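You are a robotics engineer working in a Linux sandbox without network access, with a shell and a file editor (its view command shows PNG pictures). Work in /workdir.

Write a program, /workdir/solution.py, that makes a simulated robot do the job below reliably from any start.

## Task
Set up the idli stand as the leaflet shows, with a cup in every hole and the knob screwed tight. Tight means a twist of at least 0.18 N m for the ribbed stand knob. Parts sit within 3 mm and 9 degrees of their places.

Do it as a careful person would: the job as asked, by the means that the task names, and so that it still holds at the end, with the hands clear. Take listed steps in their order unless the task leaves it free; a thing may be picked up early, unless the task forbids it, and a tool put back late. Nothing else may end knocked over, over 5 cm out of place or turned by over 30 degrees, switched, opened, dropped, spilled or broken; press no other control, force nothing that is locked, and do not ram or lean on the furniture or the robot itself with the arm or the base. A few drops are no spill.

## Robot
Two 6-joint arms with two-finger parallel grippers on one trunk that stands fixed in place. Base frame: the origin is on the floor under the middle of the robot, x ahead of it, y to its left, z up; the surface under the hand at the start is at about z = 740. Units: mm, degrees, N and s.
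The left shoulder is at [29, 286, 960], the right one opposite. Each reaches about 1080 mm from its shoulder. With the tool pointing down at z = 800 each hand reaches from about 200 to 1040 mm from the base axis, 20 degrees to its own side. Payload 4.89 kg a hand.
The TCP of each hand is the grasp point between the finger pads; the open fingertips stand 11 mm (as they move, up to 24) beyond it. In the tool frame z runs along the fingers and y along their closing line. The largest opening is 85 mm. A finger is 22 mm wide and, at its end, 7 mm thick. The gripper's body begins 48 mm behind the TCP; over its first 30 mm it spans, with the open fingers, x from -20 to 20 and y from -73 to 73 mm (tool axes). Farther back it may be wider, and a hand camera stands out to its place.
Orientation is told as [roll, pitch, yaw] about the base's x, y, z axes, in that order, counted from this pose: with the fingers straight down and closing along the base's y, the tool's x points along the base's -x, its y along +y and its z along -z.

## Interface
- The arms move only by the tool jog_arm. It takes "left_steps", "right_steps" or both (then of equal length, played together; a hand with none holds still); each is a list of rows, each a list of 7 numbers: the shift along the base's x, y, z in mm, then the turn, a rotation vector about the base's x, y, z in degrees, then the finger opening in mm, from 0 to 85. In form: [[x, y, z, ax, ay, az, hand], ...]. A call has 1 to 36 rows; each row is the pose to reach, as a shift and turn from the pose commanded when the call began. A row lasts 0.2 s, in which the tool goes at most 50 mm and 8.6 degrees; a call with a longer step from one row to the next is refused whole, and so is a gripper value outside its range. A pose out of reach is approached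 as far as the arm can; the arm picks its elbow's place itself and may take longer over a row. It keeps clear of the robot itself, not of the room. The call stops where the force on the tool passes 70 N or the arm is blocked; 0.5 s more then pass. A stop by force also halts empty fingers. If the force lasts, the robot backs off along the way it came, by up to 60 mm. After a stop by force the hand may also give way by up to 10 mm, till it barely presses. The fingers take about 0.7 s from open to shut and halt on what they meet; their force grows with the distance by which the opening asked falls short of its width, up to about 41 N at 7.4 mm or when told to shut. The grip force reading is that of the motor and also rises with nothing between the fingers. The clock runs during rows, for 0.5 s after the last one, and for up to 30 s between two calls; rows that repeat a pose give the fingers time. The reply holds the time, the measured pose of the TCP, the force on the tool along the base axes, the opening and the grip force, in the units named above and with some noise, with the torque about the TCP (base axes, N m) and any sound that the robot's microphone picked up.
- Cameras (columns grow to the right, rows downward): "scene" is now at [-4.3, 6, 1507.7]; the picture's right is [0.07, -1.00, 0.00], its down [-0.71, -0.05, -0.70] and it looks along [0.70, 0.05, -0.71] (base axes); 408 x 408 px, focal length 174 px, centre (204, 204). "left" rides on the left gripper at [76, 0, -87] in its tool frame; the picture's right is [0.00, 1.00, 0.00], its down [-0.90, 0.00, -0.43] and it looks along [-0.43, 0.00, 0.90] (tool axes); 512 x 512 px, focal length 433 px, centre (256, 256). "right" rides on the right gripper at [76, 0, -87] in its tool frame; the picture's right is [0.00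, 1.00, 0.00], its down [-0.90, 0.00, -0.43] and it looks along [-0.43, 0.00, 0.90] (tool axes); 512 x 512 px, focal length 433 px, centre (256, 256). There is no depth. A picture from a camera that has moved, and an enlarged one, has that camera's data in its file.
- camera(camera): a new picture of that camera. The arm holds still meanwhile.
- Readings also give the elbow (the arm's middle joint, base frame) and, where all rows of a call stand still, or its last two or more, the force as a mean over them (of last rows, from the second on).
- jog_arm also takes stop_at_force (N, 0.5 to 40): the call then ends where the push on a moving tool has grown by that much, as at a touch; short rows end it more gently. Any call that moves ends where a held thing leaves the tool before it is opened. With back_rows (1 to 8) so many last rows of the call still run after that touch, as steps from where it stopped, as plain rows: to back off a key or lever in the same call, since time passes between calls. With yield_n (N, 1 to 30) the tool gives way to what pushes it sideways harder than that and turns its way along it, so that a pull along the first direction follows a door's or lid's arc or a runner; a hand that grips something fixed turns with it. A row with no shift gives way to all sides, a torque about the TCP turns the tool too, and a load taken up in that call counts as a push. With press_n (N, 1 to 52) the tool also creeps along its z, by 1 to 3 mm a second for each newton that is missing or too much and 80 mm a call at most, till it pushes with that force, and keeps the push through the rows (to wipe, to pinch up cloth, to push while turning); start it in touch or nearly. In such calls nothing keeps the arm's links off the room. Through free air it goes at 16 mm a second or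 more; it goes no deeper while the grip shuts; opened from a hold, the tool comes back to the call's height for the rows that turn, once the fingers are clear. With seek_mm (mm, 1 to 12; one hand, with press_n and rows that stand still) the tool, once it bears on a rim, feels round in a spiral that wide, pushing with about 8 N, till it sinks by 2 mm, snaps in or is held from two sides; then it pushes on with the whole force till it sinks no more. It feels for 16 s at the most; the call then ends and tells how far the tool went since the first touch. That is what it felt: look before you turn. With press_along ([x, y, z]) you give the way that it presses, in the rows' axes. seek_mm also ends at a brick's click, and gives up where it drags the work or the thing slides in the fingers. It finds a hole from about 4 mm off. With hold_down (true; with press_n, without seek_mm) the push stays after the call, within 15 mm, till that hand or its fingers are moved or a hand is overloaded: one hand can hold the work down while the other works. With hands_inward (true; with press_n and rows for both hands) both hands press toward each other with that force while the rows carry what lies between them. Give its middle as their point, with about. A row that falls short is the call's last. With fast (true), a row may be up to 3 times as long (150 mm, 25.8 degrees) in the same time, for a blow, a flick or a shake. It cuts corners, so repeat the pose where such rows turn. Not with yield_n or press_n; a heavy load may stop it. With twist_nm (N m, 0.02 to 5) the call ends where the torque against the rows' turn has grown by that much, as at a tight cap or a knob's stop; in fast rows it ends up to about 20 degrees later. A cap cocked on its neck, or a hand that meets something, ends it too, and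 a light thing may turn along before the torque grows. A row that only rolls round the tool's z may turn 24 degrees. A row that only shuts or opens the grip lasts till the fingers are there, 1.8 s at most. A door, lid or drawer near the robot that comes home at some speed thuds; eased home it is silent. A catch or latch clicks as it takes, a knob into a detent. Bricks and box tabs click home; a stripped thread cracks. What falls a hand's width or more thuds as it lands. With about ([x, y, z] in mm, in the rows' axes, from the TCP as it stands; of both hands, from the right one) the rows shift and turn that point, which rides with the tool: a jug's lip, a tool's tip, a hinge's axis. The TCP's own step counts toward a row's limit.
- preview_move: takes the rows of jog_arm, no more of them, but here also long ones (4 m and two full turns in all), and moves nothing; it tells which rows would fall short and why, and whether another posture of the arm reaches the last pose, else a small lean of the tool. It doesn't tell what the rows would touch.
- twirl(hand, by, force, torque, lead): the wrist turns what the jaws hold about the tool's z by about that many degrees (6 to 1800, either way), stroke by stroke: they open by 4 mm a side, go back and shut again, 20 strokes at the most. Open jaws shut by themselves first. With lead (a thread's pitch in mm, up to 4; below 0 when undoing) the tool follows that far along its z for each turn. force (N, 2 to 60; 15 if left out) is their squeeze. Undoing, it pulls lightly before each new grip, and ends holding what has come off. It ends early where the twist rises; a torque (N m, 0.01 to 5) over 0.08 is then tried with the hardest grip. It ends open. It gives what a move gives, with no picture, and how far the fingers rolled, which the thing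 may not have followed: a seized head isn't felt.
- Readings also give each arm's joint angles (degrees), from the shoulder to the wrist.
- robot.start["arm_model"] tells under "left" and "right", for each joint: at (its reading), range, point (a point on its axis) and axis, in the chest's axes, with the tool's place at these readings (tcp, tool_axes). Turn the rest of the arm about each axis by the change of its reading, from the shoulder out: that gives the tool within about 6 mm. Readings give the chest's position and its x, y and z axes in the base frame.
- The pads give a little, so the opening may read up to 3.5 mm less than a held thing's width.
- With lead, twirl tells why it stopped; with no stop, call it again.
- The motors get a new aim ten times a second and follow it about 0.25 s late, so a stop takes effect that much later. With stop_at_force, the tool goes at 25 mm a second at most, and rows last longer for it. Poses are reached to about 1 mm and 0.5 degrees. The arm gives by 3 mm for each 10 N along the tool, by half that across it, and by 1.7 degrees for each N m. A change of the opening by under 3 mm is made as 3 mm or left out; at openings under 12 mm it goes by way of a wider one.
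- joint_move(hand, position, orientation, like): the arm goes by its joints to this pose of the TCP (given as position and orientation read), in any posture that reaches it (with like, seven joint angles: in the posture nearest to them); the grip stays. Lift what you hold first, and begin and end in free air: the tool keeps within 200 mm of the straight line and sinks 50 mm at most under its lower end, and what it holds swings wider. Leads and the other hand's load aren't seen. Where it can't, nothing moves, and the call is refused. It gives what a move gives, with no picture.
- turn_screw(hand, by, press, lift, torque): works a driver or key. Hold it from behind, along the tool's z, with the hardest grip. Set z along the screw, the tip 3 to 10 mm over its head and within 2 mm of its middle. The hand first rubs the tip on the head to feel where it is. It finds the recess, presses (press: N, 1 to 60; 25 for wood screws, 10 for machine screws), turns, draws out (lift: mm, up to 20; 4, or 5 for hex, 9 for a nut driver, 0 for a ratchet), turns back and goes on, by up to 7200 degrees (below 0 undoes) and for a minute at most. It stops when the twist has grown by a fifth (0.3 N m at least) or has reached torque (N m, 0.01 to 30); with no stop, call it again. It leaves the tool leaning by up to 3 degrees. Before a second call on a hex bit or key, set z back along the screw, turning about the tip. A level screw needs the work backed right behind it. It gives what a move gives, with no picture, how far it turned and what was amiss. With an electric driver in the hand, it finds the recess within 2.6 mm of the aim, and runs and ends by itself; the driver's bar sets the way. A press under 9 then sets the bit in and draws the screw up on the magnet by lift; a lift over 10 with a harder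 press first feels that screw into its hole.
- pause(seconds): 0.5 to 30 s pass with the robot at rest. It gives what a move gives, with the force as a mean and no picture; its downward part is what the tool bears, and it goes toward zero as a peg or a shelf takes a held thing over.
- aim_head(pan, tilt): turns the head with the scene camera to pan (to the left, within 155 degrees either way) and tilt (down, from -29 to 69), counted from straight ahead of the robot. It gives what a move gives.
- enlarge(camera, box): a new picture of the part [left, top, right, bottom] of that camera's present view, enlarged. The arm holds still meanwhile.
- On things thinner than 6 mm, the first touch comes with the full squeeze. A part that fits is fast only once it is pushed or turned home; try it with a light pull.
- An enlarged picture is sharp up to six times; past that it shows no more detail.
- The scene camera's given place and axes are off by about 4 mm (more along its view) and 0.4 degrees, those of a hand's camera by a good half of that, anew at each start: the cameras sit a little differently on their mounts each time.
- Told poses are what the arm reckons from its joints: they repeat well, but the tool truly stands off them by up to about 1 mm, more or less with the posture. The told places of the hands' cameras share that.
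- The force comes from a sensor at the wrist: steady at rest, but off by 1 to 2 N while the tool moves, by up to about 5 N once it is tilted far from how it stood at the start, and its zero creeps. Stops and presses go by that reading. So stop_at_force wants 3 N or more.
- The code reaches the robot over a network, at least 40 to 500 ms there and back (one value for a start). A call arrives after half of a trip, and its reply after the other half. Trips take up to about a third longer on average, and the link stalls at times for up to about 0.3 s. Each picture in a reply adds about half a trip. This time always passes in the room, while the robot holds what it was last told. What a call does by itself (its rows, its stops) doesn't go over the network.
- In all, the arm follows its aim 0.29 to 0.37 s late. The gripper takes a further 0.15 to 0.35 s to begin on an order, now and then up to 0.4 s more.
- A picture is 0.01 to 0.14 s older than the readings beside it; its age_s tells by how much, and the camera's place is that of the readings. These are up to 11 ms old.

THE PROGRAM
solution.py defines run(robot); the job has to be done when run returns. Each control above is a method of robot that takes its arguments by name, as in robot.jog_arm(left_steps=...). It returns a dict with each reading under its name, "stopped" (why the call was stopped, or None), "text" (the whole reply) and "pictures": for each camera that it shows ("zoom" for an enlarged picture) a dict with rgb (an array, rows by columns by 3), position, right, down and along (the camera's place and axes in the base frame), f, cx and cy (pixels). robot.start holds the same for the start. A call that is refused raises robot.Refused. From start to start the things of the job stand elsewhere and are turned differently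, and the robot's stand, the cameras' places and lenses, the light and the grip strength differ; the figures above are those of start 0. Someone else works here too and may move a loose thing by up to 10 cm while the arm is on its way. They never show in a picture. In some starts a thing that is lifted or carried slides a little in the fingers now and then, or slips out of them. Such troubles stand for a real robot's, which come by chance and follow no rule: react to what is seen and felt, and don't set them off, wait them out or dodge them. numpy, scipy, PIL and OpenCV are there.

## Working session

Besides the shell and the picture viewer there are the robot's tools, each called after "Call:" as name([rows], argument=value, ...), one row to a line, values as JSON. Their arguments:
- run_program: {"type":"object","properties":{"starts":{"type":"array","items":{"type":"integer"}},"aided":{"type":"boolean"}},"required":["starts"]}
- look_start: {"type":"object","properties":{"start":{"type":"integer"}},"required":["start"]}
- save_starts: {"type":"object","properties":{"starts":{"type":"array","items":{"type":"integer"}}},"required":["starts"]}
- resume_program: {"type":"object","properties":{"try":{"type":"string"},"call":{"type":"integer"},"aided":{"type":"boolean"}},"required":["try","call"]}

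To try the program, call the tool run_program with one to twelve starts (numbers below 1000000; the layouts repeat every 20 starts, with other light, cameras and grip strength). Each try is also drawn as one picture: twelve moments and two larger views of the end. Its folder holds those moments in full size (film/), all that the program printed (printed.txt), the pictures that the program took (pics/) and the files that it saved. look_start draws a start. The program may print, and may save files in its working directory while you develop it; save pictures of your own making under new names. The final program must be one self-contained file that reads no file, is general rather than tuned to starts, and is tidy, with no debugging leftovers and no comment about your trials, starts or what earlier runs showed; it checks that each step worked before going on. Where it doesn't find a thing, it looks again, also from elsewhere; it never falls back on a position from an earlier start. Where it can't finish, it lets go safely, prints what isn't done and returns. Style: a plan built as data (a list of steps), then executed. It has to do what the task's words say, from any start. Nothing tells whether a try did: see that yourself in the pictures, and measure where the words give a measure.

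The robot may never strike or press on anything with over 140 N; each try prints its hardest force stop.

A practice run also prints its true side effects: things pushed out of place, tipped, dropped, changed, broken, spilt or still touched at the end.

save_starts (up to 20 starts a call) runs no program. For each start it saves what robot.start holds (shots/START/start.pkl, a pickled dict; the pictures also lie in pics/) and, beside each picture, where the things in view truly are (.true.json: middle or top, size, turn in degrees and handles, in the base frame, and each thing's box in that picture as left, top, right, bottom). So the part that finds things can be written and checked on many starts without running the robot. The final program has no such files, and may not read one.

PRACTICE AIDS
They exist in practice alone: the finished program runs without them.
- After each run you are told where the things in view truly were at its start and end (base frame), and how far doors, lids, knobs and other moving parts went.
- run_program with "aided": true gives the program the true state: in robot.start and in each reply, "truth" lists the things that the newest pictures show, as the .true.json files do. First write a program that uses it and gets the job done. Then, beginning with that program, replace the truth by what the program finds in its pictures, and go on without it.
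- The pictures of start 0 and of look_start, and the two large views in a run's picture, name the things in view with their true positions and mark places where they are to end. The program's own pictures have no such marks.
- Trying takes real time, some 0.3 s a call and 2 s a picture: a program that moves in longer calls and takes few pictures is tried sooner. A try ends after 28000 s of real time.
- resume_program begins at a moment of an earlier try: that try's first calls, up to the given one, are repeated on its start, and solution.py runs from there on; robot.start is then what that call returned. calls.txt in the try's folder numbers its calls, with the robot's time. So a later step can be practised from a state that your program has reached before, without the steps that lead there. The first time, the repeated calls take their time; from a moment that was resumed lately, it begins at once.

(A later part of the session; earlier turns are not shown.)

```bash
cd /workdir && sed -n 561,1060p solution.py
```

```text
    sight = part.middle - view.eye
    part = search([view], part.shifted(sight * (level - part.pos[2]) / sight[2]), (3, 3, 0))
    return refine([view], part, (2, 2, 0, 0, 0, 3 * (kind == "plate")))


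def overlaps(part, others):
    return any(apart(part.middle, other.middle) < RADIUS[other.kind] + 0.6 * RADIUS[part.kind] for other in others)


def detect(views, known=()):
    """The parts that the pictures show besides the known ones, large ones first."""
    found = []
    for kinds, *ring in RINGS:
        taken, guesses = [*known, *found], []
        for view in views:
            spots = [spot for spot in round_spots(view, SHADE[kinds[0]], *ring)
                     if not overlaps(Part.upright(kinds[0], spot), taken)]
            guesses += [resting(view, kind, spot) for spot in spots[:20] for kind in kinds]
        for guess in sorted(filter(is_seen, guesses), key=lambda part: -part.score):
            if not overlaps(guess, [*known, *found]):
                found.append(guess)
    return found


def find_leaflet(view):
    """The leaflet's pose from a picture of the table."""
    guesses = [search([view], Leaflet.upright("leaflet", (x, y, TABLE + 2), yaw), (80, 100, 0), shade="pale")
               for x, y, yaw in product((750, 900, 1050), (-150, 50, 250, 450), range(-12, 13, 6))]
    leaflet = max(guesses, key=lambda guess: match(view, guess, 8.0, "pale"))
    for _ in range(2):
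        leaflet = best_turn([view], leaflet, np.arange(-3, 3.1, 0.5), 4.0, "pale")
        leaflet = search([view], leaflet, (12, 12, 0), shade="pale")
    return replace(leaflet, score=match(view, leaflet, 8.0, "pale"))


def find_stand(views, stand):
    """The stand, with what is on it, wherever the pictures show it best."""
    plates = [part for part in stand.load if part.kind == "plate"]
    ring = (RADIUS["plate"], plates[-1].pos[2] + 3) if plates else (RADIUS["foot"], 6)
    guesses = []
    for view in views:
        for spot in [stand.pos, *round_spots(view, "pale", *ring, 2.5)[:3]]:
            guess = search([view], replace(stand, pos=np.array([*spot[:2], TABLE])), (14, 14, 0))
            turns = [guess, best_turn([view], guess, range(-45, 45, 6), 3.0)] if plates else [guess]
            guesses += [refine([view], turned, (2, 2, 0, 0, 0, 3 * bool(plates))) for turned in turns]
    return max(guesses, key=lambda guess: guess.score)


def fit_stand(view, stand):
    """The stand fitted to a close picture. Seen from one side a small turn looks much like a shift, so the turn is
    varied in ever finer steps, each time with the best shift."""
    spin = 3 * any(part.kind == "plate" for part in stand.load)

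    def fitted(guess, span):
        return refine([view], search([view], guess, (span, span, 0)), (2, 2, 1, 0, 0, spin))

    found = fitted(stand, 6)
    if found.score < CLEAR_MATCH:
        guess = search([view], stand, (40, 40, 0), coarsest=3.0)
        other = fitted(best_turn([view], guess, range(-45, 45, 3), 2.0) if spin else guess, 6)
        found = other if other.score > found.score + 0.05 else found
    for step in (4, 2, 1):
        if spin and found.score < CLEAR_MATCH:
            found = max(found, *(fitted(found.spun(angle), step + 1) for angle in (-step, step)), key=lambda p: p.score)
    return found


def rod_turn(views, stand, lowest):
    """The square rod's turn and how clearly it shows, from its edges above a height in pictures from two sides."""
    angles, offsets, shifts = np.arange(-45, 45, 0.5), np.arange(-9, 9, 0.05), np.arange(-2, 2, 0.05)
    heights = np.arange(lowest, ROD_SHOULDER - 3, 0.5)
    merit = np.zeros(len(angles))
    for view in views:
        toward = (view.eye - stand.pos) * [1, 1, 0]
        frame = np.column_stack([unit(np.cross(UP, toward)), unit(toward)])
        axis = stand.pos + heights[:, None] * UP
        points = axis[view.shows(axis), None] + offsets[:, None] * frame[:, 0]
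        if len(points) < 20:
            return stand.yaw, 0.0
        slope = np.gradient(sample(view.tone("colour", 1.0), view.project(points)), 0.05, axis=1)
        slope = np.sqrt((ndimage.uniform_filter1d(slope, 9, axis=0) ** 2).mean(2))
        profile = (slope / (slope + 0.25)).mean(0)
        for index, angle in enumerate(angles):
            across, nearer = (ROD_CORNERS @ turn("z", angle).T @ frame).T
            across = across / (1 - nearer / np.linalg.norm(toward))
            edges = np.array([across.min(), across.max(), across[nearer.argmax()]])
            weights = [1, 1, 0.4 * min(np.abs(edges[:2] - edges[2]).min(), 1)]
            strength = np.interp(edges + shifts[:, None], offsets, profile) - np.median(profile)
            merit[index] += (strength @ weights).max() / len(views)
    return stand.yaw + wrap(angles[merit.argmax()] - stand.yaw, 90), merit.max()


def calibrate(views, part):
    """How a hand's camera sits on its mount, from pictures of one resting part, and where that part is."""
    spread = np.array([2.5, 2.5, 4, *np.radians([0.25] * 3), 30, 30, 0.5])
    rows, offsets = [], []
    for view in views:
        found = locate(view, part, 20)
        if not is_seen(found):
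            raise Trouble(f"the {part.kind} does not show from all sides")
        swing = np.cross(np.eye(3), (found.middle - view.eye) @ view.axes).T
        rows.append(np.hstack([np.eye(3), swing, -view.axes.T]) * spread)
        offsets.append((part.middle - found.middle) @ view.axes)
    rows, offsets = np.vstack(rows), np.concatenate(offsets)
    solution = np.linalg.solve(rows.T @ rows + 0.3 * np.eye(9), rows.T @ offsets)
    if np.abs(rows @ solution - offsets).max() > 3.0:
        raise Trouble(f"the pictures of the {part.kind} disagree")
    solution *= spread
    return solution[:6], part.shifted([*solution[6:8], 0])


# ---------------------------------------------------------------------------------------------- the hand and the arm

DOWN = np.diag([-1.0, 1.0, -1.0])
SIDE = {"left": 1.0, "right": -1.0}
SHOULDER = {hand: np.array([60.0, 420.0 * side, 960.0]) for hand, side in SIDE.items()}
WRIST_BACK, WRIST_LINK, WRIST_OFFSET, ARM_REACH = 242.0, 99.7, 133.3, 808.0
TRAY_RIM = TABLE + 12.0


def attitude(yaw, lean=0.0):
    """The tool turned from straight down by `yaw`, and leaning back so that its camera comes lower."""
    return turn("z", yaw) @ turn("y", -lean) @ DOWN


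def backed(pose, distance):
    """The tool drawn back along its fingers."""
    return pose.shifted(-distance * pose.rot[:, 2])


def fingertip(opening):
    """How far the fingertips stand beyond the TCP."""
    return 24.3 - 13.3 * (opening / 85.0) ** 2.3


def hand_boxes(opening):
    """One half of the hand as boxes in the tool frame; the first three make up a finger."""
    half, tip = opening / 2, fingertip(opening)
    return np.array([[[-11, half, tip - 38], [11, half + 7.5, tip]],
                     [[-8, half, tip - 45], [8, half + 14.5, tip - 6]],
                     [[-20, half, -50], [20, min(half + 45, 73), tip - 38]],
                     [[-20, -1, -100], [20, 73, -48]],
                     [[-55.5, -16, -126], [-30, 16, -81.5]],
                     [[37, -16, -123], [72, 16, -108]],
                     [[64, -16, -120], [100, 16, -82]]])


@dataclass(eq=False)
class Fingers(Pose):
    """The fingers as they stand in the way of their hand's camera."""
    opening: float

    def hides(self, points, eye):
        start = self.local(points)
        way = self.local(eye) - start
        hidden = np.zeros(len(points), bool)
        for mirror, (low, high) in product(([1, 1, 1], [1, -1, 1]), hand_boxes(self.opening)[:3]):
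            enter, leave = slab(start * mirror, way * mirror, low - [1.5, 0.7, 1.5], high + 1.5)
            hidden |= np.minimum(leave.min(1), 1) > np.maximum(enter.max(1), 0)
        return hidden


def heading(hand, point):
    """The way that an arm points when its wrist is over a point."""
    way = point - SHOULDER[hand]
    return bearing(way) + SIDE[hand] * np.degrees(np.arcsin(min(WRIST_OFFSET / np.hypot(*way[:2]), 1)))


def wrist_chain(hand, pose, spare=0.0):
    """The middle line of the gripper's body and the wrist, or None unless the arm reaches the pose, with `spare`."""
    wrist = backed(pose, WRIST_BACK).pos
    ahead, across, _ = turn("z", heading(hand, wrist)).T
    link = np.cross(across, pose.rot[:, 2])
    joint = wrist + WRIST_LINK * unit(link)
    stretch = np.hypot((joint - SHOULDER[hand]) @ ahead, joint[2] - SHOULDER[hand][2])
    if not 230 < stretch < ARM_REACH - spare or np.linalg.norm(link) < 0.45 or abs(bearing(link @ pose.rot)) > 165:
        return None
    return np.array([backed(pose, 138).pos, wrist, joint, joint + SIDE[hand] * WRIST_OFFSET * across])


def blend(hand, start, goal, stride=40.0, swing=7.0):
    """Poses in even steps from after `start` to `goal`, with the wrist rolling the way that it can."""
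    ends = []
    for pose in (start, goal):
        axis = np.cross(-UP, pose.rot[:, 2])
        lean = unit(axis) * (180 - pose.tilt)
        roll = bearing((Rotation.from_rotvec(-lean, degrees=True).as_matrix() @ pose.rot @ DOWN)[:, 0])
        ahead = heading(hand, pose.pos)
        ends.append(np.array([*pose.pos, *lean @ turn("z", roll), ahead + wrap(roll - ahead)]))
    change = ends[1] - ends[0]
    count = max(np.linalg.norm(change[:3]) / stride, (np.linalg.norm(change[3:6]) + abs(change[6])) / swing, 1)
    return [Pose(row[:3], turn("z", row[6]) @ Rotation.from_rotvec(row[3:6], degrees=True).as_matrix() @ DOWN)
            for row in np.linspace(*ends, int(np.ceil(count)) + 1)[1:]]


class Room:
    """What a hand has to keep clear of."""
    AMPLE = 22.0
    RISES = (0, 30, 60, 90, 120, 150, 190, 240, 290)

    def __init__(self, hand, things):
        self.hand = hand
        self.points = np.vstack([thing.skin() for thing in things])

    def clearance(self, pose, opening, held=None):
        """The least gap between the hand, with what it holds, and the things; far below 0 if out of reach."""
        chain = wrist_chain(self.hand, pose)
        if chain is None:
            return -100.0
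        boxes = hand_boxes(opening)
        lowest = pose.pos[2] + boxes.mean(1) * [1, np.sign(-pose.rot[2, 1]), 1] @ pose.rot[2]
        lowest -= (boxes[:, 1] - boxes[:, 0]) @ np.abs(pose.rot[2]) / 2
        gaps = [self.AMPLE, 8 * (lowest[:2].min() - TABLE), lowest[2:].min() - TRAY_RIM,
                chain[:, 2].min() - 50 - TRAY_RIM]
        for first, second, radius in zip(chain, chain[1:], (40, 52, 52)):
            share = np.clip((self.points - first) @ (second - first) / ((second - first) ** 2).sum(), 0, 1)
            gaps.append(np.linalg.norm(self.points - first - share[:, None] * (second - first), axis=1).min() - radius)
        local = pose.local(self.points)
        local = local[np.linalg.norm(local - [15, 0, -40], axis=1) < 175]
        if len(local):
            mirrored = np.where([False, True, False], np.abs(local), local)[:, None]
            beyond = np.maximum(boxes[:, 0] - mirrored, mirrored - boxes[:, 1])
            gaps.append((np.linalg.norm(np.maximum(beyond, 0), axis=2) + np.minimum(beyond.max(2), 0)).min())
            if held:
                gaps.append(held.distance(local).min())
        return min(gaps)

    def route(self, start, goal, opening, held):
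        """The corners of the lowest clear way: up, across and down, drawn in or aside where the arm is short."""
        ends = [(pose.pos, self.clearance(pose, opening, held)) for pose in (start, goal)]
        inward = turn("z", bearing(SHOULDER[self.hand] - (start.pos + goal.pos) / 2))
        ways = [*product(self.RISES, ((0, 0), (60, 0), (130, 0))), *product(self.RISES, ((20, -60), (20, 60)))]
        best, best_margin = None, -np.inf
        for rise, pull in ways:
            level = max(start.pos[2], goal.pos[2], min(start.pos[2], goal.pos[2]) + rise)
            corners = [pose.shifted(inward @ [*pull, level - pose.pos[2]]) for pose in (start, goal)]
            margin = np.inf
            for first, second in zip([start, *corners], [*corners, goal]):
                for pose in blend(self.hand, first, second, 20.0, 7.0):
                    wanted = min(self.AMPLE, *[gap + 0.15 * np.linalg.norm(pose.pos - pos) for pos, gap in ends]) - 2
                    gap = self.clearance(pose, opening, held)
                    margin = min(margin, gap - wanted if gap > min(wanted, 3.0) else -np.inf)
                    if margin <= best_margin:
                        break
            if margin > best_margin:
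                best, best_margin = corners, margin
            if margin >= 0:
                break
        return best


class Arm:
    """One arm with its hand and camera. `camera` and `held`, the part in the fingers, are in the tool frame;
    `taken_at` is where the tool stood when it took that part."""

    def __init__(self, robot, hand):
        self.robot, self.hand = robot, hand
        self.read(robot.start)
        self.camera = self.pose.relative(camera_pose(robot.start["pictures"][hand]))
        self.mount, self.held, self.taken_at = np.zeros(6), None, None
        self.opening = min(self.width, 85.0)

    def read(self, reply):
        def reading(name):
            return np.array(reply[f"{self.hand}_{name}"], float)

        self.pose = Pose(reading("position"),
                         Rotation.from_euler("xyz", reading("orientation"), degrees=True).as_matrix() @ DOWN)
        self.width, self.moment = float(reading("width")), reading("moment")
        self.force = reading("mean force" if f"{self.hand}_mean force" in reply else "force")
        return reply

    def follow(self, poses, **guards):
        """Moves through the poses; tells why it was stopped, if it was."""
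        while poses:
            rows = []
            for pose in poses[:36]:
                spin = rotvec(pose.rot @ self.pose.rot.T)
                if np.linalg.norm(spin) > 115:
                    break
                rows.append([float(value) for value in (*(pose.pos - self.pose.pos), *spin, self.opening)])
            stopped = self.read(self.robot.jog_arm(**{f"{self.hand}_steps": rows}, **guards))["stopped"]
            self.check_hold()
            if stopped:
                return stopped
            poses = poses[len(rows):]
        return None

    def check_hold(self):
        if self.held and self.width < GRIPS[self.held.kind].width - 6:
            kind, self.held = self.held.kind, None
            raise Trouble(f"the {kind} has slipped out of the {self.hand} hand")

    def move(self, *corners):
        """Goes through free air by way of the corners."""
        poses = []
        for start, goal in zip((self.pose, *corners), corners):
            poses += blend(self.hand, start, goal) + [goal]
        stopped = self.follow(poses)
        if not stopped and 6 < np.linalg.norm(self.pose.pos - corners[-1].pos) < 25:
            stopped = self.follow(blend(self.hand, self.pose, corners[-1]) * 2)
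        if stopped or np.linalg.norm(self.pose.pos - corners[-1].pos) > 6:
            raise Trouble(f"the {self.hand} hand did not arrive ({stopped or 'it fell short'})")

    def feel(self, goal, force, stride=5.0):
        """Goes slowly toward a pose; tells whether it touched something on the way."""
        return bool(self.follow(blend(self.hand, self.pose, goal, stride, 3.0), stop_at_force=force))

    def nudge(self, shift=np.zeros(3)):
        """Shifts the tool a little, and gives the force on it once it rests."""
        self.follow([self.pose.shifted(shift)] * 3)
        return self.force

    def give_way(self, free):
        """Steps aside while the held part is pushed sideways, `free` being the force in free air. Tells if it did."""
        start, force = self.pose.pos, self.nudge()
        for _ in range(6):
            push = (force - free) * [1, 1, 0]
            if np.linalg.norm(push) < 1.2:
                break
            force = self.nudge(0.7 * unit(push))
        return apart(start, self.pose.pos) > 0.3

    def grip(self, opening):
        self.opening = opening
        self.follow([self.pose] * 2)

    def run_down(self):
        """Twirls what stands between the fingers down its thread till it is snug."""
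        for _ in range(5):
            reply = self.read(self.robot.twirl(hand=self.hand, by=1440, lead=PITCH, torque=SNUG))
            if "twist at the wrist rose" in reply["text"]:
                return
        raise Trouble("the knob does not come home")

    def tighten(self):
        """Grips, presses down and turns on in small steps; gives the greatest twist that two steps in a row met.
        The twist is read at once after a step, as it fades in a weak grip while the tool rests."""
        slack, level, twists = self.moment[2], self.pose.pos[2], [0.0]
        self.grip(0.0)
        self.follow([self.pose] * 3, press_n=HOLD_DOWN)
        while len(twists) < 14 and min(twists[-2:]) < FIRM and self.pose.pos[2] > level - 4:
            self.follow([self.pose.spun(3)], press_n=HOLD_DOWN)
            twists.append(self.moment[2] - slack)
        return max(map(min, twists, twists[1:]), default=0.0)

    def look(self, point, radius):
        picture = enlarge(self.robot, self.hand, self.pose.carry(self.camera), point, radius)
        self.pose = camera_pose(picture).carry(self.camera.inverse())
        return View(picture, self.mount, [Fingers(self.pose.pos, self.pose.rot, self.width)])

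    def measure_held(self, *screens):
        """Finds how the part sits in the fingers, where it may have slid or turned; tells whether that shows."""
        kind = self.held.kind
        view = self.look(self.pose.carry(self.held).middle, RADIUS[kind] + 22).behind(*screens)
        part, closing = self.pose.carry(self.held), self.pose.rot[:, 1]
        ahead = unit(np.cross(closing, part.rot[:, 2]))
        frame = np.column_stack([ahead, closing, np.cross(ahead, closing)])
        pivot = part.world(GRIPS[kind].height * UP)
        turns = product((0, -6, 6), range(-16, 17, 4)) if kind == "plate" else product(range(-28, 29, 7), [0])
        variants = [part.spun(spin).tipped(pitch * closing, pivot) for pitch, spin in turns]
        found = fit_among(view, part, variants, 12, (2, 2, 2, 1, 3, 3 * (kind == "plate")), frame)
        if is_seen(found):
            self.held = self.pose.relative(found)
        return is_seen(found)


# ---------------------------------------------------------------------------------------------- the plan

@dataclass(frozen=True)
class Grip:
    """How a kind of part is taken: the fingers' middle line meets its axis at `height`, and no fingertip gets
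    below `floor`. `spare` is the room between the open fingers and the part, `leans` are the tool's leans."""
    width: float
    height: float
    floor: float
    spare: float
    leans: tuple

    @property
    def opening(self):
        return self.width + self.spare

    def pose(self, yaw, lean):
        """The tool's pose in the part's frame."""
        bite = (self.height - self.floor - 11 * np.sin(np.radians(abs(lean)))) / np.cos(np.radians(lean))
        return backed(Pose(self.height * UP, attitude(yaw, lean)), fingertip(self.width) - bite)


GRIPS = {
    "spacer": Grip(22.6, 20, 9, 20, (37,)),
    "plate": Grip(20.8, 19, 5.5, 20, (37,)),
    "cup": Grip(52.1, 20, 12.5, 12, (0, 7, 15, 28, 40)),
    "knob": Grip(29.2, 25, 14, 18, (0, 20, 37)),
}


@dataclass(frozen=True)
class Step:
    """One step of the job. `seat` is where a part's underside goes: over the foot, or for a cup over the top plate."""
    action: str
    name: str
    kind: str = ""
    tier: int = 0
    seat: tuple = ()


def make_plan():
    steps, level = [], FOOT_SEAT
    for tier in (1, 2, 3):
        for kind in ("spacer", "plate"):
            steps.append(Step("add", f"slide {kind} {tier} down the rod", kind, tier, (0, 0, level)))
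            level += HEIGHT[kind]
        for number, hole in enumerate(HOLES, 1):
            steps.append(Step("add", f"set cup {number} into plate {tier}", "cup", tier, (*hole[:2], -CUP_SINK)))
        steps.append(Step("check", f"check the cups of plate {tier}", "cup", tier))
    steps.append(Step("add", "set the knob on the rod's thread", "knob", seat=(0, 0, HEIGHT["foot"] - KNOB_SINK)))
    steps.append(Step("screw", "screw the knob tight", "knob", seat=(0, 0, level)))
    steps.append(Step("leave", "draw the hands clear"))
    return steps


# ---------------------------------------------------------------------------------------------- the job

PARKED = {"left": Pose(np.array([430.0, 560.0, 1060.0]), DOWN), "right": Pose(np.array([430.0, -480.0, 1060.0]), DOWN)}
LOOKOUT = {hand: Pose(np.array([480.0, 120.0 + 100.0 * side, 1120.0]), attitude(-10 * side, 22))
           for hand, side in SIDE.items()}
SURVEY_AT = ((720.0, 520.0), (800.0, 130.0), (720.0, -260.0))
SWEEP_AT = tuple(product((540.0, 750.0, 960.0), (-420.0, -190.0, 40.0, 270.0, 500.0, 700.0)))
STAND_OFF = 60.0
GOOD_GAP, LEAST_GAP, SPARE_REACH = 9.0, 2.5, 25.0
TOUCH, PUSH = 5.0, 12.0
NUDGES = ((1.5, 0), (-1.5, 0), (0, 1.5), (0, -1.5), (3, 0), (-3, 0), (2, 2), (2, -2), (-2, -2), (-2, 2))
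SNUG, TIGHT, FIRM, HOLD_DOWN = 0.15, 0.21, 0.3, 6.0
TRIES = 8


@dataclass
class Grasp:
    score: float
    arm: Arm
    part: Part
    tool: Pose


class Job:
    def __init__(self, robot, plan):
        self.robot = robot
        self.arms = {hand: Arm(robot, hand) for hand in SIDE}
        self.additions = [step for step in plan if step.action == "add"]
        self.stand = Stand.upright("foot", (*SURVEY_AT[1], TABLE))
        self.leaflet, self.loose = None, []
        self.free_spots, self.false_finds, self.scene_errors, self.tried = [], [], [], []
        self.surveyed = False

    # ------------------------------------------------------------------ moving about

    def things(self, *but):
        return [thing for thing in (self.stand, self.leaflet, *self.loose) if thing not in but]

    def room(self, arm, *but):
        return Room(arm.hand, self.things(*but))

    def route(self, arm, goal):
        corners = self.room(arm).route(arm.pose, goal, arm.width if arm.held else arm.opening, arm.held)
        if corners is None:
            raise Trouble(f"the {arm.hand} hand has no clear way")
        return corners

    def park(self, arm):
        if np.linalg.norm(arm.pose.pos - PARKED[arm.hand].pos) > 10:
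            arm.move(*(self.route(arm, PARKED[arm.hand]) if self.leaflet else ()), PARKED[arm.hand])

    def travel(self, arm, goal):
        """Takes a hand to a pose by a clear way, feeling its way down near the stand."""
        for other in self.arms.values():
            if other is not arm:
                self.park(other)
        corners = self.route(arm, goal)
        if apart(goal.pos, self.stand.pos) > 230:
            arm.move(*corners, goal)
            return
        arm.move(*corners)
        if arm.feel(goal, PUSH):
            arm.move(corners[-1])
            raise Trouble(f"the {arm.hand} hand met something on its way")

    def viewpoint(self, arm, point, distance, lean, turns):
        """A free pose from which the hand's camera faces a point; `turns` are tried in their order."""
        room = self.room(arm)
        for farther, angle in product((0, 50), turns):
            rot = attitude(heading(arm.hand, point) + angle, lean)
            pose = Pose(point - rot @ arm.camera.world((distance + farther) * UP), rot)
            if room.clearance(pose, arm.opening) > 15:
                return pose
        return None

    def view_of(self, arm, point, radius, distance, lean, turns):
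        pose = self.viewpoint(arm, point, distance, lean, turns)
        if pose is None:
```

```bash
cd /workdir && sed -n 1061,1587p solution.py
```

```text
            raise Trouble(f"the {arm.hand} camera has no free place to look from")
        self.travel(arm, pose)
        return arm.look(point, radius)

    # ------------------------------------------------------------------ finding things

    def missing(self):
        known = Counter(part.kind for part in (*self.stand.load, *self.loose))
        return Counter(step.kind for step in self.additions) - known

    def fellows(self, step):
        """The steps that add the parts which this step is about."""
        return [other for other in self.additions if (other.kind, other.tier) == (step.kind, step.tier)]

    def scene_views(self):
        self.robot.aim_head(pan=8, tilt=45)
        camera = camera_pose(self.robot.camera(camera="scene")["pictures"]["scene"])
        mount = np.concatenate([self.scene_error() @ camera.rot, np.zeros(3)])
        return [View(enlarge(self.robot, "scene", camera, np.array([*spot, TABLE + 30]), 350), mount)
                for spot in SURVEY_AT]

    def scene_error(self):
        return np.mean(self.scene_errors or [np.zeros(3)], 0)

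    def far_views(self):
        """Pictures of the table from afar: the head's, then on request those of each hand held high."""
        views = self.scene_views()
        yield views
        for arm in self.arms.values():
            arm.move(LOOKOUT[arm.hand])
            views = [*views, arm.look(arm.pose.carry(arm.camera).world(500 * UP), 500)]
            arm.move(PARKED[arm.hand])
            yield views

    def survey(self, step):
        """Finds the leaflet, the stand and the loose parts from the head, and from the hands where that fails."""
        for arm in self.arms.values():
            arm.grip(85.0)
            self.park(arm)
        for views in self.far_views():
            leaflet = max(map(find_leaflet, views), key=lambda guess: guess.score)
            stand = find_stand(views, self.stand)
            if is_seen(leaflet) and is_seen(stand):
                break
        else:
            raise Trouble("the stand or the leaflet behind it does not show")
        self.leaflet, self.stand, self.loose = leaflet, stand, []
        sighted = detect([view.behind(leaflet, stand) for view in views], [stand])
        self.take_in(part for part in sighted if not self.is_refuted(part))
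        for arm in self.arms.values():
            if not arm.mount.any():
                self.calibrate(arm)
        self.inspect_all(step)
        self.take_in(filter(self.is_refuted, self.sweep() + sighted))
        self.surveyed = True

    def take_in(self, parts):
        for part in parts:
            if self.missing()[part.kind] and not overlaps(part, self.loose):
                self.loose.append(part)

    def is_refuted(self, part):
        """Whether a close look found no such part there. It then counts only if no other one turns up."""
        return any(other.kind == part.kind and apart(other.pos, part.pos) < 8 for other in self.false_finds)

    def calibrate(self, arm):
        """Learns how the hand's camera sits, and by how much the head's camera is off."""
        stations = ((0, (-80, -60, -40)), (0, (0,)), (0, (80, 60, 40)), (30, (0, 30, -30)))
        for part in sorted(self.loose, key=lambda p: (SHADE[p.kind] == "dark", apart(p.pos, SHOULDER[arm.hand]))):
            if part.tilt < 1 and all(self.viewpoint(arm, part.middle, 250, *station) for station in stations):
                views = [self.view_of(arm, part.middle, RADIUS[part.kind] + 40, 250, *station) for station in stations]
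                arm.mount, found = calibrate(views, part)
                before = self.scene_error()
                self.scene_errors.append(before + found.pos - part.pos)
                shift = self.scene_error() - before
                self.stand, self.leaflet, *self.loose = [thing.shifted(shift) for thing in self.things()]
                return
        raise Trouble(f"the {arm.hand} camera has nothing to look at")

    def sweep(self):
        """Looks over the table with the hands' cameras while parts are missing, first where their like stand.
        Gives all that it sighted."""
        spots, sighted = [np.array([*spot, TABLE]) for spot in SWEEP_AT], []
        while spots and self.missing():
            shade = SHADE[next(iter(self.missing()))]
            alike = [part.pos for part in (*self.loose, *self.free_spots) if SHADE[part.kind] == shade]
            likeliest = np.median(alike or [self.stand.pos], 0)
            spot = spots.pop(int(np.argmin([apart(spot, likeliest) for spot in spots])))
            for arm in sorted(self.arms.values(), key=lambda a: apart(spot, SHOULDER[a.hand])):
                station = (330, 15, (0, -30, 30, -60, 60))
                if self.viewpoint(arm, spot, *station):
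                    view = self.view_of(arm, spot, 300, *station).behind(*self.things())
                    sighted += detect([view], [self.stand, *self.loose])
                    self.take_in(part for part in sighted if not self.is_refuted(part))
                    break
        return sighted

    # ------------------------------------------------------------------ measuring the stand

    def stand_in(self, view):
        """The stand as a close picture shows it."""
        stand = fit_stand(view, self.stand.shifted((TABLE - self.stand.pos[2]) * UP))
        if not is_seen(stand):
            raise Trouble("the stand is not where it was")
        return stand

    def stack_top(self):
        return max([FOOT_SEAT] + [part.pos[2] + HEIGHT[part.kind] for part in self.stand.load])

    def overview(self, turns):
        """Measures the stand from above, and gives that picture."""
        arm = self.arms["left"]
        arm.grip(85.0)
        view = self.view_of(arm, self.stand.world(self.stack_top() * UP), 110, 280, 15, turns)
        self.stand = self.stand_in(view)
        return view

    def sight_rod(self, arm):
        """Measures the rod from three sides: where it stands and, if enough of it shows, how it is turned."""
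        arm.grip(85.0)
        stand = self.stand.shifted((TABLE - self.stand.pos[2]) * UP)
        point = stand.world((ROD_SHOULDER - 8) * UP)
        views = [self.view_of(arm, point, 42, 210, 37, turns)
                 for turns in ((-45, -35, -25), (0, -10), (45, 35, 25, 15))]
        if self.stack_top() < ROD_SHOULDER - 20:
            yaw, clarity = rod_turn(views, stand, self.stack_top() + 12)
            if clarity < 0.35:
                raise Trouble("the turn of the rod does not show")
            turned = replace(stand, rot=turn("z", yaw))
            stand = replace(turned, load=tuple(turned.relative(part) for part in stand.members()[1:]))
        views = [view.behind(stand) for view in views]
        rod = replace(stand, load=tuple(part for part in stand.load if part.kind != "cup")[-1:])
        rod = refine(views, search(views, rod, (4, 4, 0)), (2, 2, 2, 0, 0, 0))
        if not is_seen(rod):
            raise Trouble("the rod does not show")
        self.stand = stand.shifted((rod.pos - stand.pos) * [1, 1, 0])

    def seat_of(self, step):
        """The step's part on its seat, in the stand's frame."""
        seat = Part.upright(step.kind, step.seat)
        plates = [part for part in self.stand.load if part.kind == "plate"]
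        return plates[-1].carry(seat) if step.kind == "cup" else seat

    def besides(self, seat):
        """The stand's load without what is noted at this seat."""
        return tuple(part for part in self.stand.load
                     if part.kind != seat.kind or np.linalg.norm(part.pos - seat.pos) > 15)

    def is_filled(self, step):
        return len(self.besides(self.seat_of(step))) < len(self.stand.load)

    def astray(self, seat):
        """The loose parts that lie at a seat."""
        return [part for part in self.loose if part.kind == seat.kind and apart(part.middle, seat.middle) < 30]

    def inspect(self, view, seat):
        """Notes what a picture shows at a seat: a part that sits right, one that lies askew, or none.
        Tells whether one sits right."""
        due, spin = self.stand.carry(seat), 3 * (seat.kind == "plate")
        self.stand = replace(self.stand, load=self.besides(seat))
        view = view.behind(self.stand)
        guess = best_turn([view], due, range(-9, 10, 3), 2.0) if spin else due
        found = fit_among(view, guess, tilted(guess, 9), 12, (1.5, 1.5, 1.5, 2, 2, spin))
        rise = found.middle[2] - due.middle[2]
        if not is_seen(found) or rise < (-11.0 if seat.kind == "knob" else -3.0):
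            return False
        self.loose = [part for part in self.loose if part not in self.astray(due)]
        if apart(found.middle, due.middle) > 3.5 or rise > 3.0 or found.tilt > 5:
            self.loose.append(found)
            return False
        seat = seat.spun(wrap(found.yaw - due.yaw) * bool(spin)).shifted(rise * UP * (seat.kind == "knob"))
        self.stand = replace(self.stand, load=(*self.stand.load, seat))
        return True

    def inspect_all(self, step):
        """Measures the stand and inspects the seats that a step is about, from more sides where one is in doubt."""
        doubtful = self.fellows(step)
        for turns in ((0, -20, 20, -40, 40), (45, 60, 30), (-45, -60, -30)):
            view = self.overview(turns)
            noted = [other for other in doubtful if self.is_filled(other)]
            doubtful = [other for other in doubtful if not self.inspect(view, self.seat_of(other))
                        and (other in noted or self.astray(self.stand.carry(self.seat_of(other)))
                             or self.missing()[other.kind])]
            if not doubtful:
                break

    # ------------------------------------------------------------------ choosing a grasp

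    def on_rod(self, seat):
        return apart(seat.pos, self.stand.pos) < 5

    def rise(self, seat):
        """How far over its seat a part is held before it is lowered."""
        return TABLE + HEIGHT["foot"] + 12 - seat.pos[2] if self.on_rod(seat) else 40.0

    def hover(self, seat, held):
        """The tool's pose with a held part over its seat."""
        return seat.shifted(self.rise(seat) * UP).carry(held.inverse())

    def rate(self, arm, room, poses, opening):
        """How well the arm can take these poses: the gap that it leaves, less for a full stretch or a far roll."""
        gap = np.inf
        for pose in poses:
            gap = min(gap, room.clearance(pose, opening))
            if gap < LEAST_GAP:
                return -np.inf
        stretched = any(wrist_chain(arm.hand, pose, SPARE_REACH) is None for pose in poses)
        roll = wrap(bearing(-poses[0].rot[:, 0]) - heading(arm.hand, poses[0].pos))
        return min(gap, GOOD_GAP) - 4 * stretched - abs(roll) / 90

    def seatings(self, arm, room, held, seat):
        """The ways to seat a held part, best and plainest to see first: a rating, and the seat turned to suit."""
        foot, options = self.stand.members()[0], []
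        rim = seat.middle + self.rise(seat) * UP + RADIUS[seat.kind] * circle(24)
        for turned in map(seat.spun, range(0, 360, 90 if held.kind == "plate" else 10)):
            pose, hover = turned.carry(held.inverse()), self.hover(turned, held)
            poses = (pose, hover, backed(pose, STAND_OFF / 2), backed(pose, STAND_OFF))
            score = self.rate(arm, room, poses, GRIPS[held.kind].opening)
            if score > -np.inf:
                options.append((score - 20 * foot.hides(rim, hover.world(arm.camera.pos)).mean(), turned))
        return sorted(options, key=lambda option: -option[0])

    def approach(self, arm, room, start, held, seat):
        """The seat, turned for the best seating to which there is a clear way from `start`; else None."""
        return next((turned for _, turned in self.seatings(arm, room, held, seat)
                     if room.route(start, self.hover(turned, held), GRIPS[held.kind].width, held)), None)

    def grasp(self, arm, part, seat):
        """The best grasp by which this arm can take a part and also seat it, if there is one."""
        grip, room, seatings, options = GRIPS[part.kind], self.room(arm, part), {}, {}
        for lean, yaw in product(grip.leans, range(0, 360, 10)):
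            tool = grip.pose(yaw, lean)
            key = lean, yaw % 90 * (part.kind == "plate")
            if key not in seatings:
                held = tool.relative(Part.upright(part.kind, (0, 0, 0)))
                seatings[key] = max((score for score, _ in self.seatings(arm, room, held, seat)), default=-np.inf)
            if seatings[key] > -np.inf:
                pose = part.carry(tool)
                poses = (pose, backed(pose, STAND_OFF / 2), backed(pose, STAND_OFF), pose.shifted(40 * UP))
                score = (self.rate(arm, room, poses, grip.opening) + seatings[key]
                         - lean / 40 - self.staleness(arm, pose))
                if score > -np.inf and (key not in options or score > options[key].score):
                    options[key] = Grasp(score, arm, part, pose)
        ranked = sorted(options.values(), key=lambda option: -option.score)
        return next((option for option in ranked
                     if self.approach(arm, room, option.tool.shifted(40 * UP), option.tool.relative(part), seat)), None)

    def staleness(self, arm, tool):
        """How much a grasp is like those that have failed in this step. One failure may be mere chance."""
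        alike = [other.tool for other in self.tried[1:] if other.arm is arm]
        return sum(1.5 + 1.5 * (abs(other.tilt - tool.tilt) < 5)
                   + 4 * (apart(other.pos, tool.pos) < 30 and np.linalg.norm(rotvec(other.rot @ tool.rot.T)) < 40)
                   for other in alike)

    def candidates(self, seat):
        """The arms and parts to try for a seat. A part that lies askew there is the only choice; else the right arm
        comes first for cups, taking first those that the left one could not reach."""
        parts = self.astray(seat) or [part for part in self.loose if part.kind == seat.kind]
        parts.sort(key=lambda part: apart(part.pos, SHOULDER["left"]))
        by_left = [(self.arms["left"], part) for part in parts]
        by_right = [(self.arms["right"], part) for part in reversed(parts)]
        return by_right + by_left if seat.kind == "cup" else by_left + by_right

    def choose(self, seat):
        """The first good grasp that takes a part to the seat, else the best one."""
        best = None
        for arm, part in self.candidates(seat):
            grasp = self.grasp(arm, part, seat)
            if grasp and (best is None or grasp.score > best.score):
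                best = grasp
            if best and best.score > 2 * GOOD_GAP - 5:
                break
        return best

    def spots_for(self, part):
        """Places that parts were taken from and that have room for this one, nearest to the stand first."""
        spots = [Part.upright(part.kind, spot.pos, part.yaw) for spot in self.free_spots
                 if RADIUS[spot.kind] >= RADIUS[part.kind] - 5]
        free = [spot for spot in spots if all(apart(spot.pos, other.pos) > RADIUS[part.kind] + RADIUS[other.kind] + 8
                                              for other in (self.stand, *self.loose))]
        return sorted(free, key=lambda spot: apart(spot.pos, self.stand.pos))

    # ------------------------------------------------------------------ handling parts

    def take(self, grasp, seat):
        """Looks at the part from close by, takes it and lifts it."""
        arm, part, grip = grasp.arm, grasp.part, GRIPS[grasp.part.kind]
        self.tried.append(grasp)
        arm.grip(grip.opening)
        for _ in range(3):
            self.travel(arm, backed(grasp.tool, STAND_OFF))
            view = arm.look(part.middle, RADIUS[part.kind] + 28).behind(*self.things(part))
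            kinds = [kind for kind in SHADE if kind == part.kind or SHADE[kind] == SHADE[part.kind] == "dark"]
            found = max((locate(view, replace(part, kind=kind), 20) for kind in kinds), key=lambda p: p.score)
            if not is_seen(found) or found.kind != part.kind:
                self.false_finds.append(part)
                raise Trouble(f"the {part.kind} is not where it was seen")
            self.loose[self.loose.index(part)] = found
            part, aim, grasp = found, grasp.tool, self.regrasp(grasp, found, seat)
            if np.linalg.norm(grasp.tool.pos - aim.pos) < 8 and np.linalg.norm(rotvec(grasp.tool.rot @ aim.rot.T)) < 12:
                break
        else:
            raise Trouble(f"the {part.kind} does not keep its place")
        arm.move(backed(grasp.tool, 35))
        if arm.feel(grasp.tool, TOUCH) and np.linalg.norm(arm.pose.pos - grasp.tool.pos) > 2.5:
            arm.move(backed(arm.pose, STAND_OFF))
            raise Trouble(f"the fingers met something beside the {part.kind}")
        arm.grip(0.0)
        if abs(arm.width - grip.width) > 2.5:
            self.let_go(arm, grip.opening)
            raise Trouble(f"the fingers did not close on the {part.kind}")
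        held = arm.pose.relative(part)
        arm.held, arm.taken_at = held.shifted([0, -held.world(grip.height * UP)[1], 0]), arm.pose
        self.loose.remove(part)
        if part.tilt < 1 and part.pos[2] < TRAY + 3:
            self.free_spots.append(part)
        arm.move(arm.pose.shifted(40 * UP))

    def regrasp(self, grasp, found, seat):
        """The grasp carried over to where the part was found, or a new one if that no longer fits."""
        grip = GRIPS[found.kind]
        tool = found.carry(grasp.part.relative(grasp.tool))
        if self.rate(grasp.arm, self.room(grasp.arm, found), [tool], grip.opening) > -np.inf:
            return replace(grasp, part=found, tool=tool)
        grasp = self.grasp(grasp.arm, found, seat)
        if grasp is None:
            raise Trouble(f"the {found.kind} cannot be taken where it is")
        return grasp

    def let_go(self, arm, opening):
        arm.held = None
        arm.grip(opening)
        arm.move(backed(arm.pose, STAND_OFF))

    def lower(self, arm, seat):
        """Lowers the held part till it rests. It gives way where it rubs, and tries beside where it catches."""
        goal = seat.carry(arm.held.inverse())
        hover = goal.shifted((arm.pose.pos[2] - goal.pos[2]) * UP)
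        ahead = turn("z", bearing(-goal.rot[:, 0]))
        entered = max(TABLE + ROD_SHOULDER - 10 - seat.pos[2], 4.0) if self.on_rod(seat) else 4.0
        for nudge in ((0, 0), *NUDGES):
            arm.move(hover.shifted(ahead @ [*nudge, 0]))
            if self.sink(arm, goal.pos[2], entered, arm.nudge()):
                return
            arm.move(arm.pose.shifted((hover.pos[2] - arm.pose.pos[2]) * UP))
        raise Trouble(f"the {seat.kind} does not find its seat")

    def sink(self, arm, level, entered, free):
        """Takes the tool down till its part rests near `level`; `entered` is the height from which the rod guides it.
        Tells whether the part got in."""
        resting_within = 8.0 if entered > 8 else 3.5
        legs = ((entered, 2.0), (6.0, 5.0), (-15.0, 1.5), (-30.0, 1.5))
        for _ in range(12):
            height = arm.pose.pos[2] - level
            target, stride = next(leg for leg in legs if leg[0] < height - 1.5)
            touched = arm.feel(arm.pose.shifted((target - height) * UP), PUSH if target > 0 else TOUCH, stride)
            height = arm.pose.pos[2] - level
            if touched and height < resting_within:
                return True
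            if touched and height > entered + 7 and arm.held.kind == "cup":
                raise Trouble("something is in the cup's way")
            if height < -12:
                raise Trouble(f"the {arm.held.kind} meets no seat")
            if not arm.give_way(free) and touched and height > entered:
                return False
        return height < entered

    def bring(self, arm, seat):
        """Carries the held part over its seat and measures how it is held. Gives the seat, turned as it will be."""
        for _ in range(3):
            turned = self.approach(arm, self.room(arm), arm.pose, arm.held, seat)
            if turned is None:
                break
            self.travel(arm, self.hover(turned, arm.held))
            if not arm.measure_held(self.stand):
                raise Trouble(f"the {seat.kind} does not show in the {arm.hand} hand")
            if self.rate(arm, self.room(arm), [turned.carry(arm.held.inverse())], GRIPS[seat.kind].opening) > -np.inf:
                return turned
        raise Trouble(f"the {seat.kind} cannot be seated as it is held")

    def aim(self, arm, seat):
        """The seat on the stand as the camera sees it past the held part. The rod's distance shows poorly there."""
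        local = self.stand.relative(seat)
        view = arm.look(seat.pos, 300).behind(arm.pose.carry(arm.held))
        stand = self.stand_in(view)
        if apart(stand.pos, self.stand.pos) > 8:
            raise Trouble("the stand has been moved")
        if self.on_rod(seat):
            across = unit(np.cross(UP, seat.pos - view.eye))
            stand = self.stand.shifted(across * ((stand.pos - self.stand.pos) @ across))
        self.stand = stand
        return stand.carry(local)

    def set_down(self, arm):
        """Lowers the held part straight down till it rests, and lets go."""
        depth = arm.pose.carry(arm.held).pos[2] - TABLE + 15
        arm.feel(arm.pose.shifted(-depth * UP), TOUCH, 2.0)
        part = arm.pose.carry(arm.held)
        self.loose.append(Part.upright(part.kind, (*part.pos[:2], max(part.pos[2], TABLE)), part.yaw))
        self.let_go(arm, GRIPS[part.kind].opening)

    def put_down(self, arm, spots):
        """Sets the held part on the first of the spots that the hand gets to, else back where it was taken."""
        ways = (self.approach(arm, self.room(arm), arm.pose, arm.held, spot) for spot in spots)
        spot = next(filter(None, ways), None)
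        if spot:
            self.travel(arm, self.hover(spot, arm.held))
            arm.measure_held()
            arm.move(spot.shifted(25 * UP).carry(arm.held.inverse()))
        else:
            self.travel(arm, arm.taken_at.shifted(40 * UP))
        self.set_down(arm)

    def stage(self, seat):
        """Moves a part to a free spot from which a hand can take it to the seat."""
        spots = [spot for spot in self.spots_for(seat)
                 if any(self.grasp(arm, spot, seat) for arm in self.arms.values())]
        for spot, (arm, part) in product(spots, self.candidates(seat)):
            grasp = self.grasp(arm, part, spot)
            if grasp:
                self.take(grasp, spot)
                self.put_down(arm, [spot])
                return
        raise Trouble(f"no {seat.kind} " + ("can be brought to its seat" if self.candidates(seat) else "is found"))

    # ------------------------------------------------------------------ the steps

    def add(self, step):
        """Puts a part on the stand, unless it is there: one that slipped may have fallen into place."""
        if self.is_filled(step):
            return
        if step.kind != "cup":
            self.sight_rod(self.arms["left"])
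        seat, grip = self.stand.carry(self.seat_of(step)), GRIPS[step.kind]
        grasp = self.choose(seat)
        if grasp is None:
            self.stage(seat)
            grasp = self.choose(seat)
        if grasp is None:
            raise Trouble(f"no {step.kind} can be brought to its seat")
        arm = grasp.arm
        self.take(grasp, seat)
        seat = self.aim(arm, self.bring(arm, seat))
        self.lower(arm, seat)
        self.let_go(arm, grip.opening)
        if not self.inspect(arm.look(seat.middle, 90), self.stand.relative(seat)):
            self.inspect_all(step)
        if not self.is_filled(step):
            raise Trouble(f"the {step.kind} does not sit in its place")

    def check(self, step):
        for earlier in self.fellows(step):
            self.add(earlier)
        self.inspect_all(step)
        if not all(map(self.is_filled, self.fellows(step))):
            raise Trouble("a cup does not sit in its hole")

    def screw(self, step):
        """Runs the knob down its thread, then tightens it while pressing the stand onto the table."""
        arm, grip = self.arms["left"], GRIPS["knob"]
        self.add(*self.fellows(step))
        arm.grip(grip.opening)
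        knob = self.stand.carry(self.stand.load[-1])
        tool = Pose(knob.pos, np.eye(3)).carry(grip.pose(heading(arm.hand, knob.pos), 0))
        self.travel(arm, tool)
        arm.run_down()
        arm.move(tool.shifted((arm.pose.pos[2] - tool.pos[2]) * UP))
        twist = arm.tighten()
        self.let_go(arm, 60.0)
        home = self.seat_of(step)
        self.stand = replace(self.stand, load=(*self.besides(home), home))
        view = self.view_of(arm, self.stand.carry(home).middle, 90, 220, 37, (0, -20, 20))
        self.stand = self.stand_in(view)
        if not self.inspect(view, home) or self.stand.load[-1].pos[2] > home.pos[2] + 2:
            raise Trouble("the knob does not sit on the top plate")
        if twist < TIGHT:
            raise Trouble("the knob is not tight")
        print(f"The knob holds a twist of {twist:.2f} N m.")

    def leave(self, step=None):
        for arm in self.arms.values():
            self.park(arm)

    def holding(self):
        return [arm for arm in self.arms.values() if arm.held]

    def free_hands(self):
        for arm in self.holding():
            self.put_down(arm, self.spots_for(arm.pose.carry(arm.held)))

    def perform(self, step):
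        """Does one step; after trouble it frees the hands, looks afresh and tries again."""
        self.tried = []
        for _ in range(TRIES):
            try:
                self.free_hands()
                if not self.surveyed:
                    self.survey(step)
                getattr(self, step.action)(step)
                return True
            except (Trouble, self.robot.Refused) as trouble:
                print(f"{step.name}: {trouble}")
                self.surveyed = False
        return False

    def give_up(self):
        """Sets down what is held, if need be right under the hand, and draws the hands clear."""
        def unload():
            for arm in self.holding():
                self.set_down(arm)

        for action in (self.free_hands, unload, self.leave):
            try:
                action()
            except (Trouble, self.robot.Refused) as trouble:
                print(f"giving up: {trouble}")


def run(robot):
    plan = make_plan()
    job = Job(robot, plan)
    for index, step in enumerate(plan):
        if not job.perform(step):
            job.give_up()
            print("Not done: " + "; ".join(step.name for step in plan[index:]))
            return
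    print("The idli stand is set up.")
```

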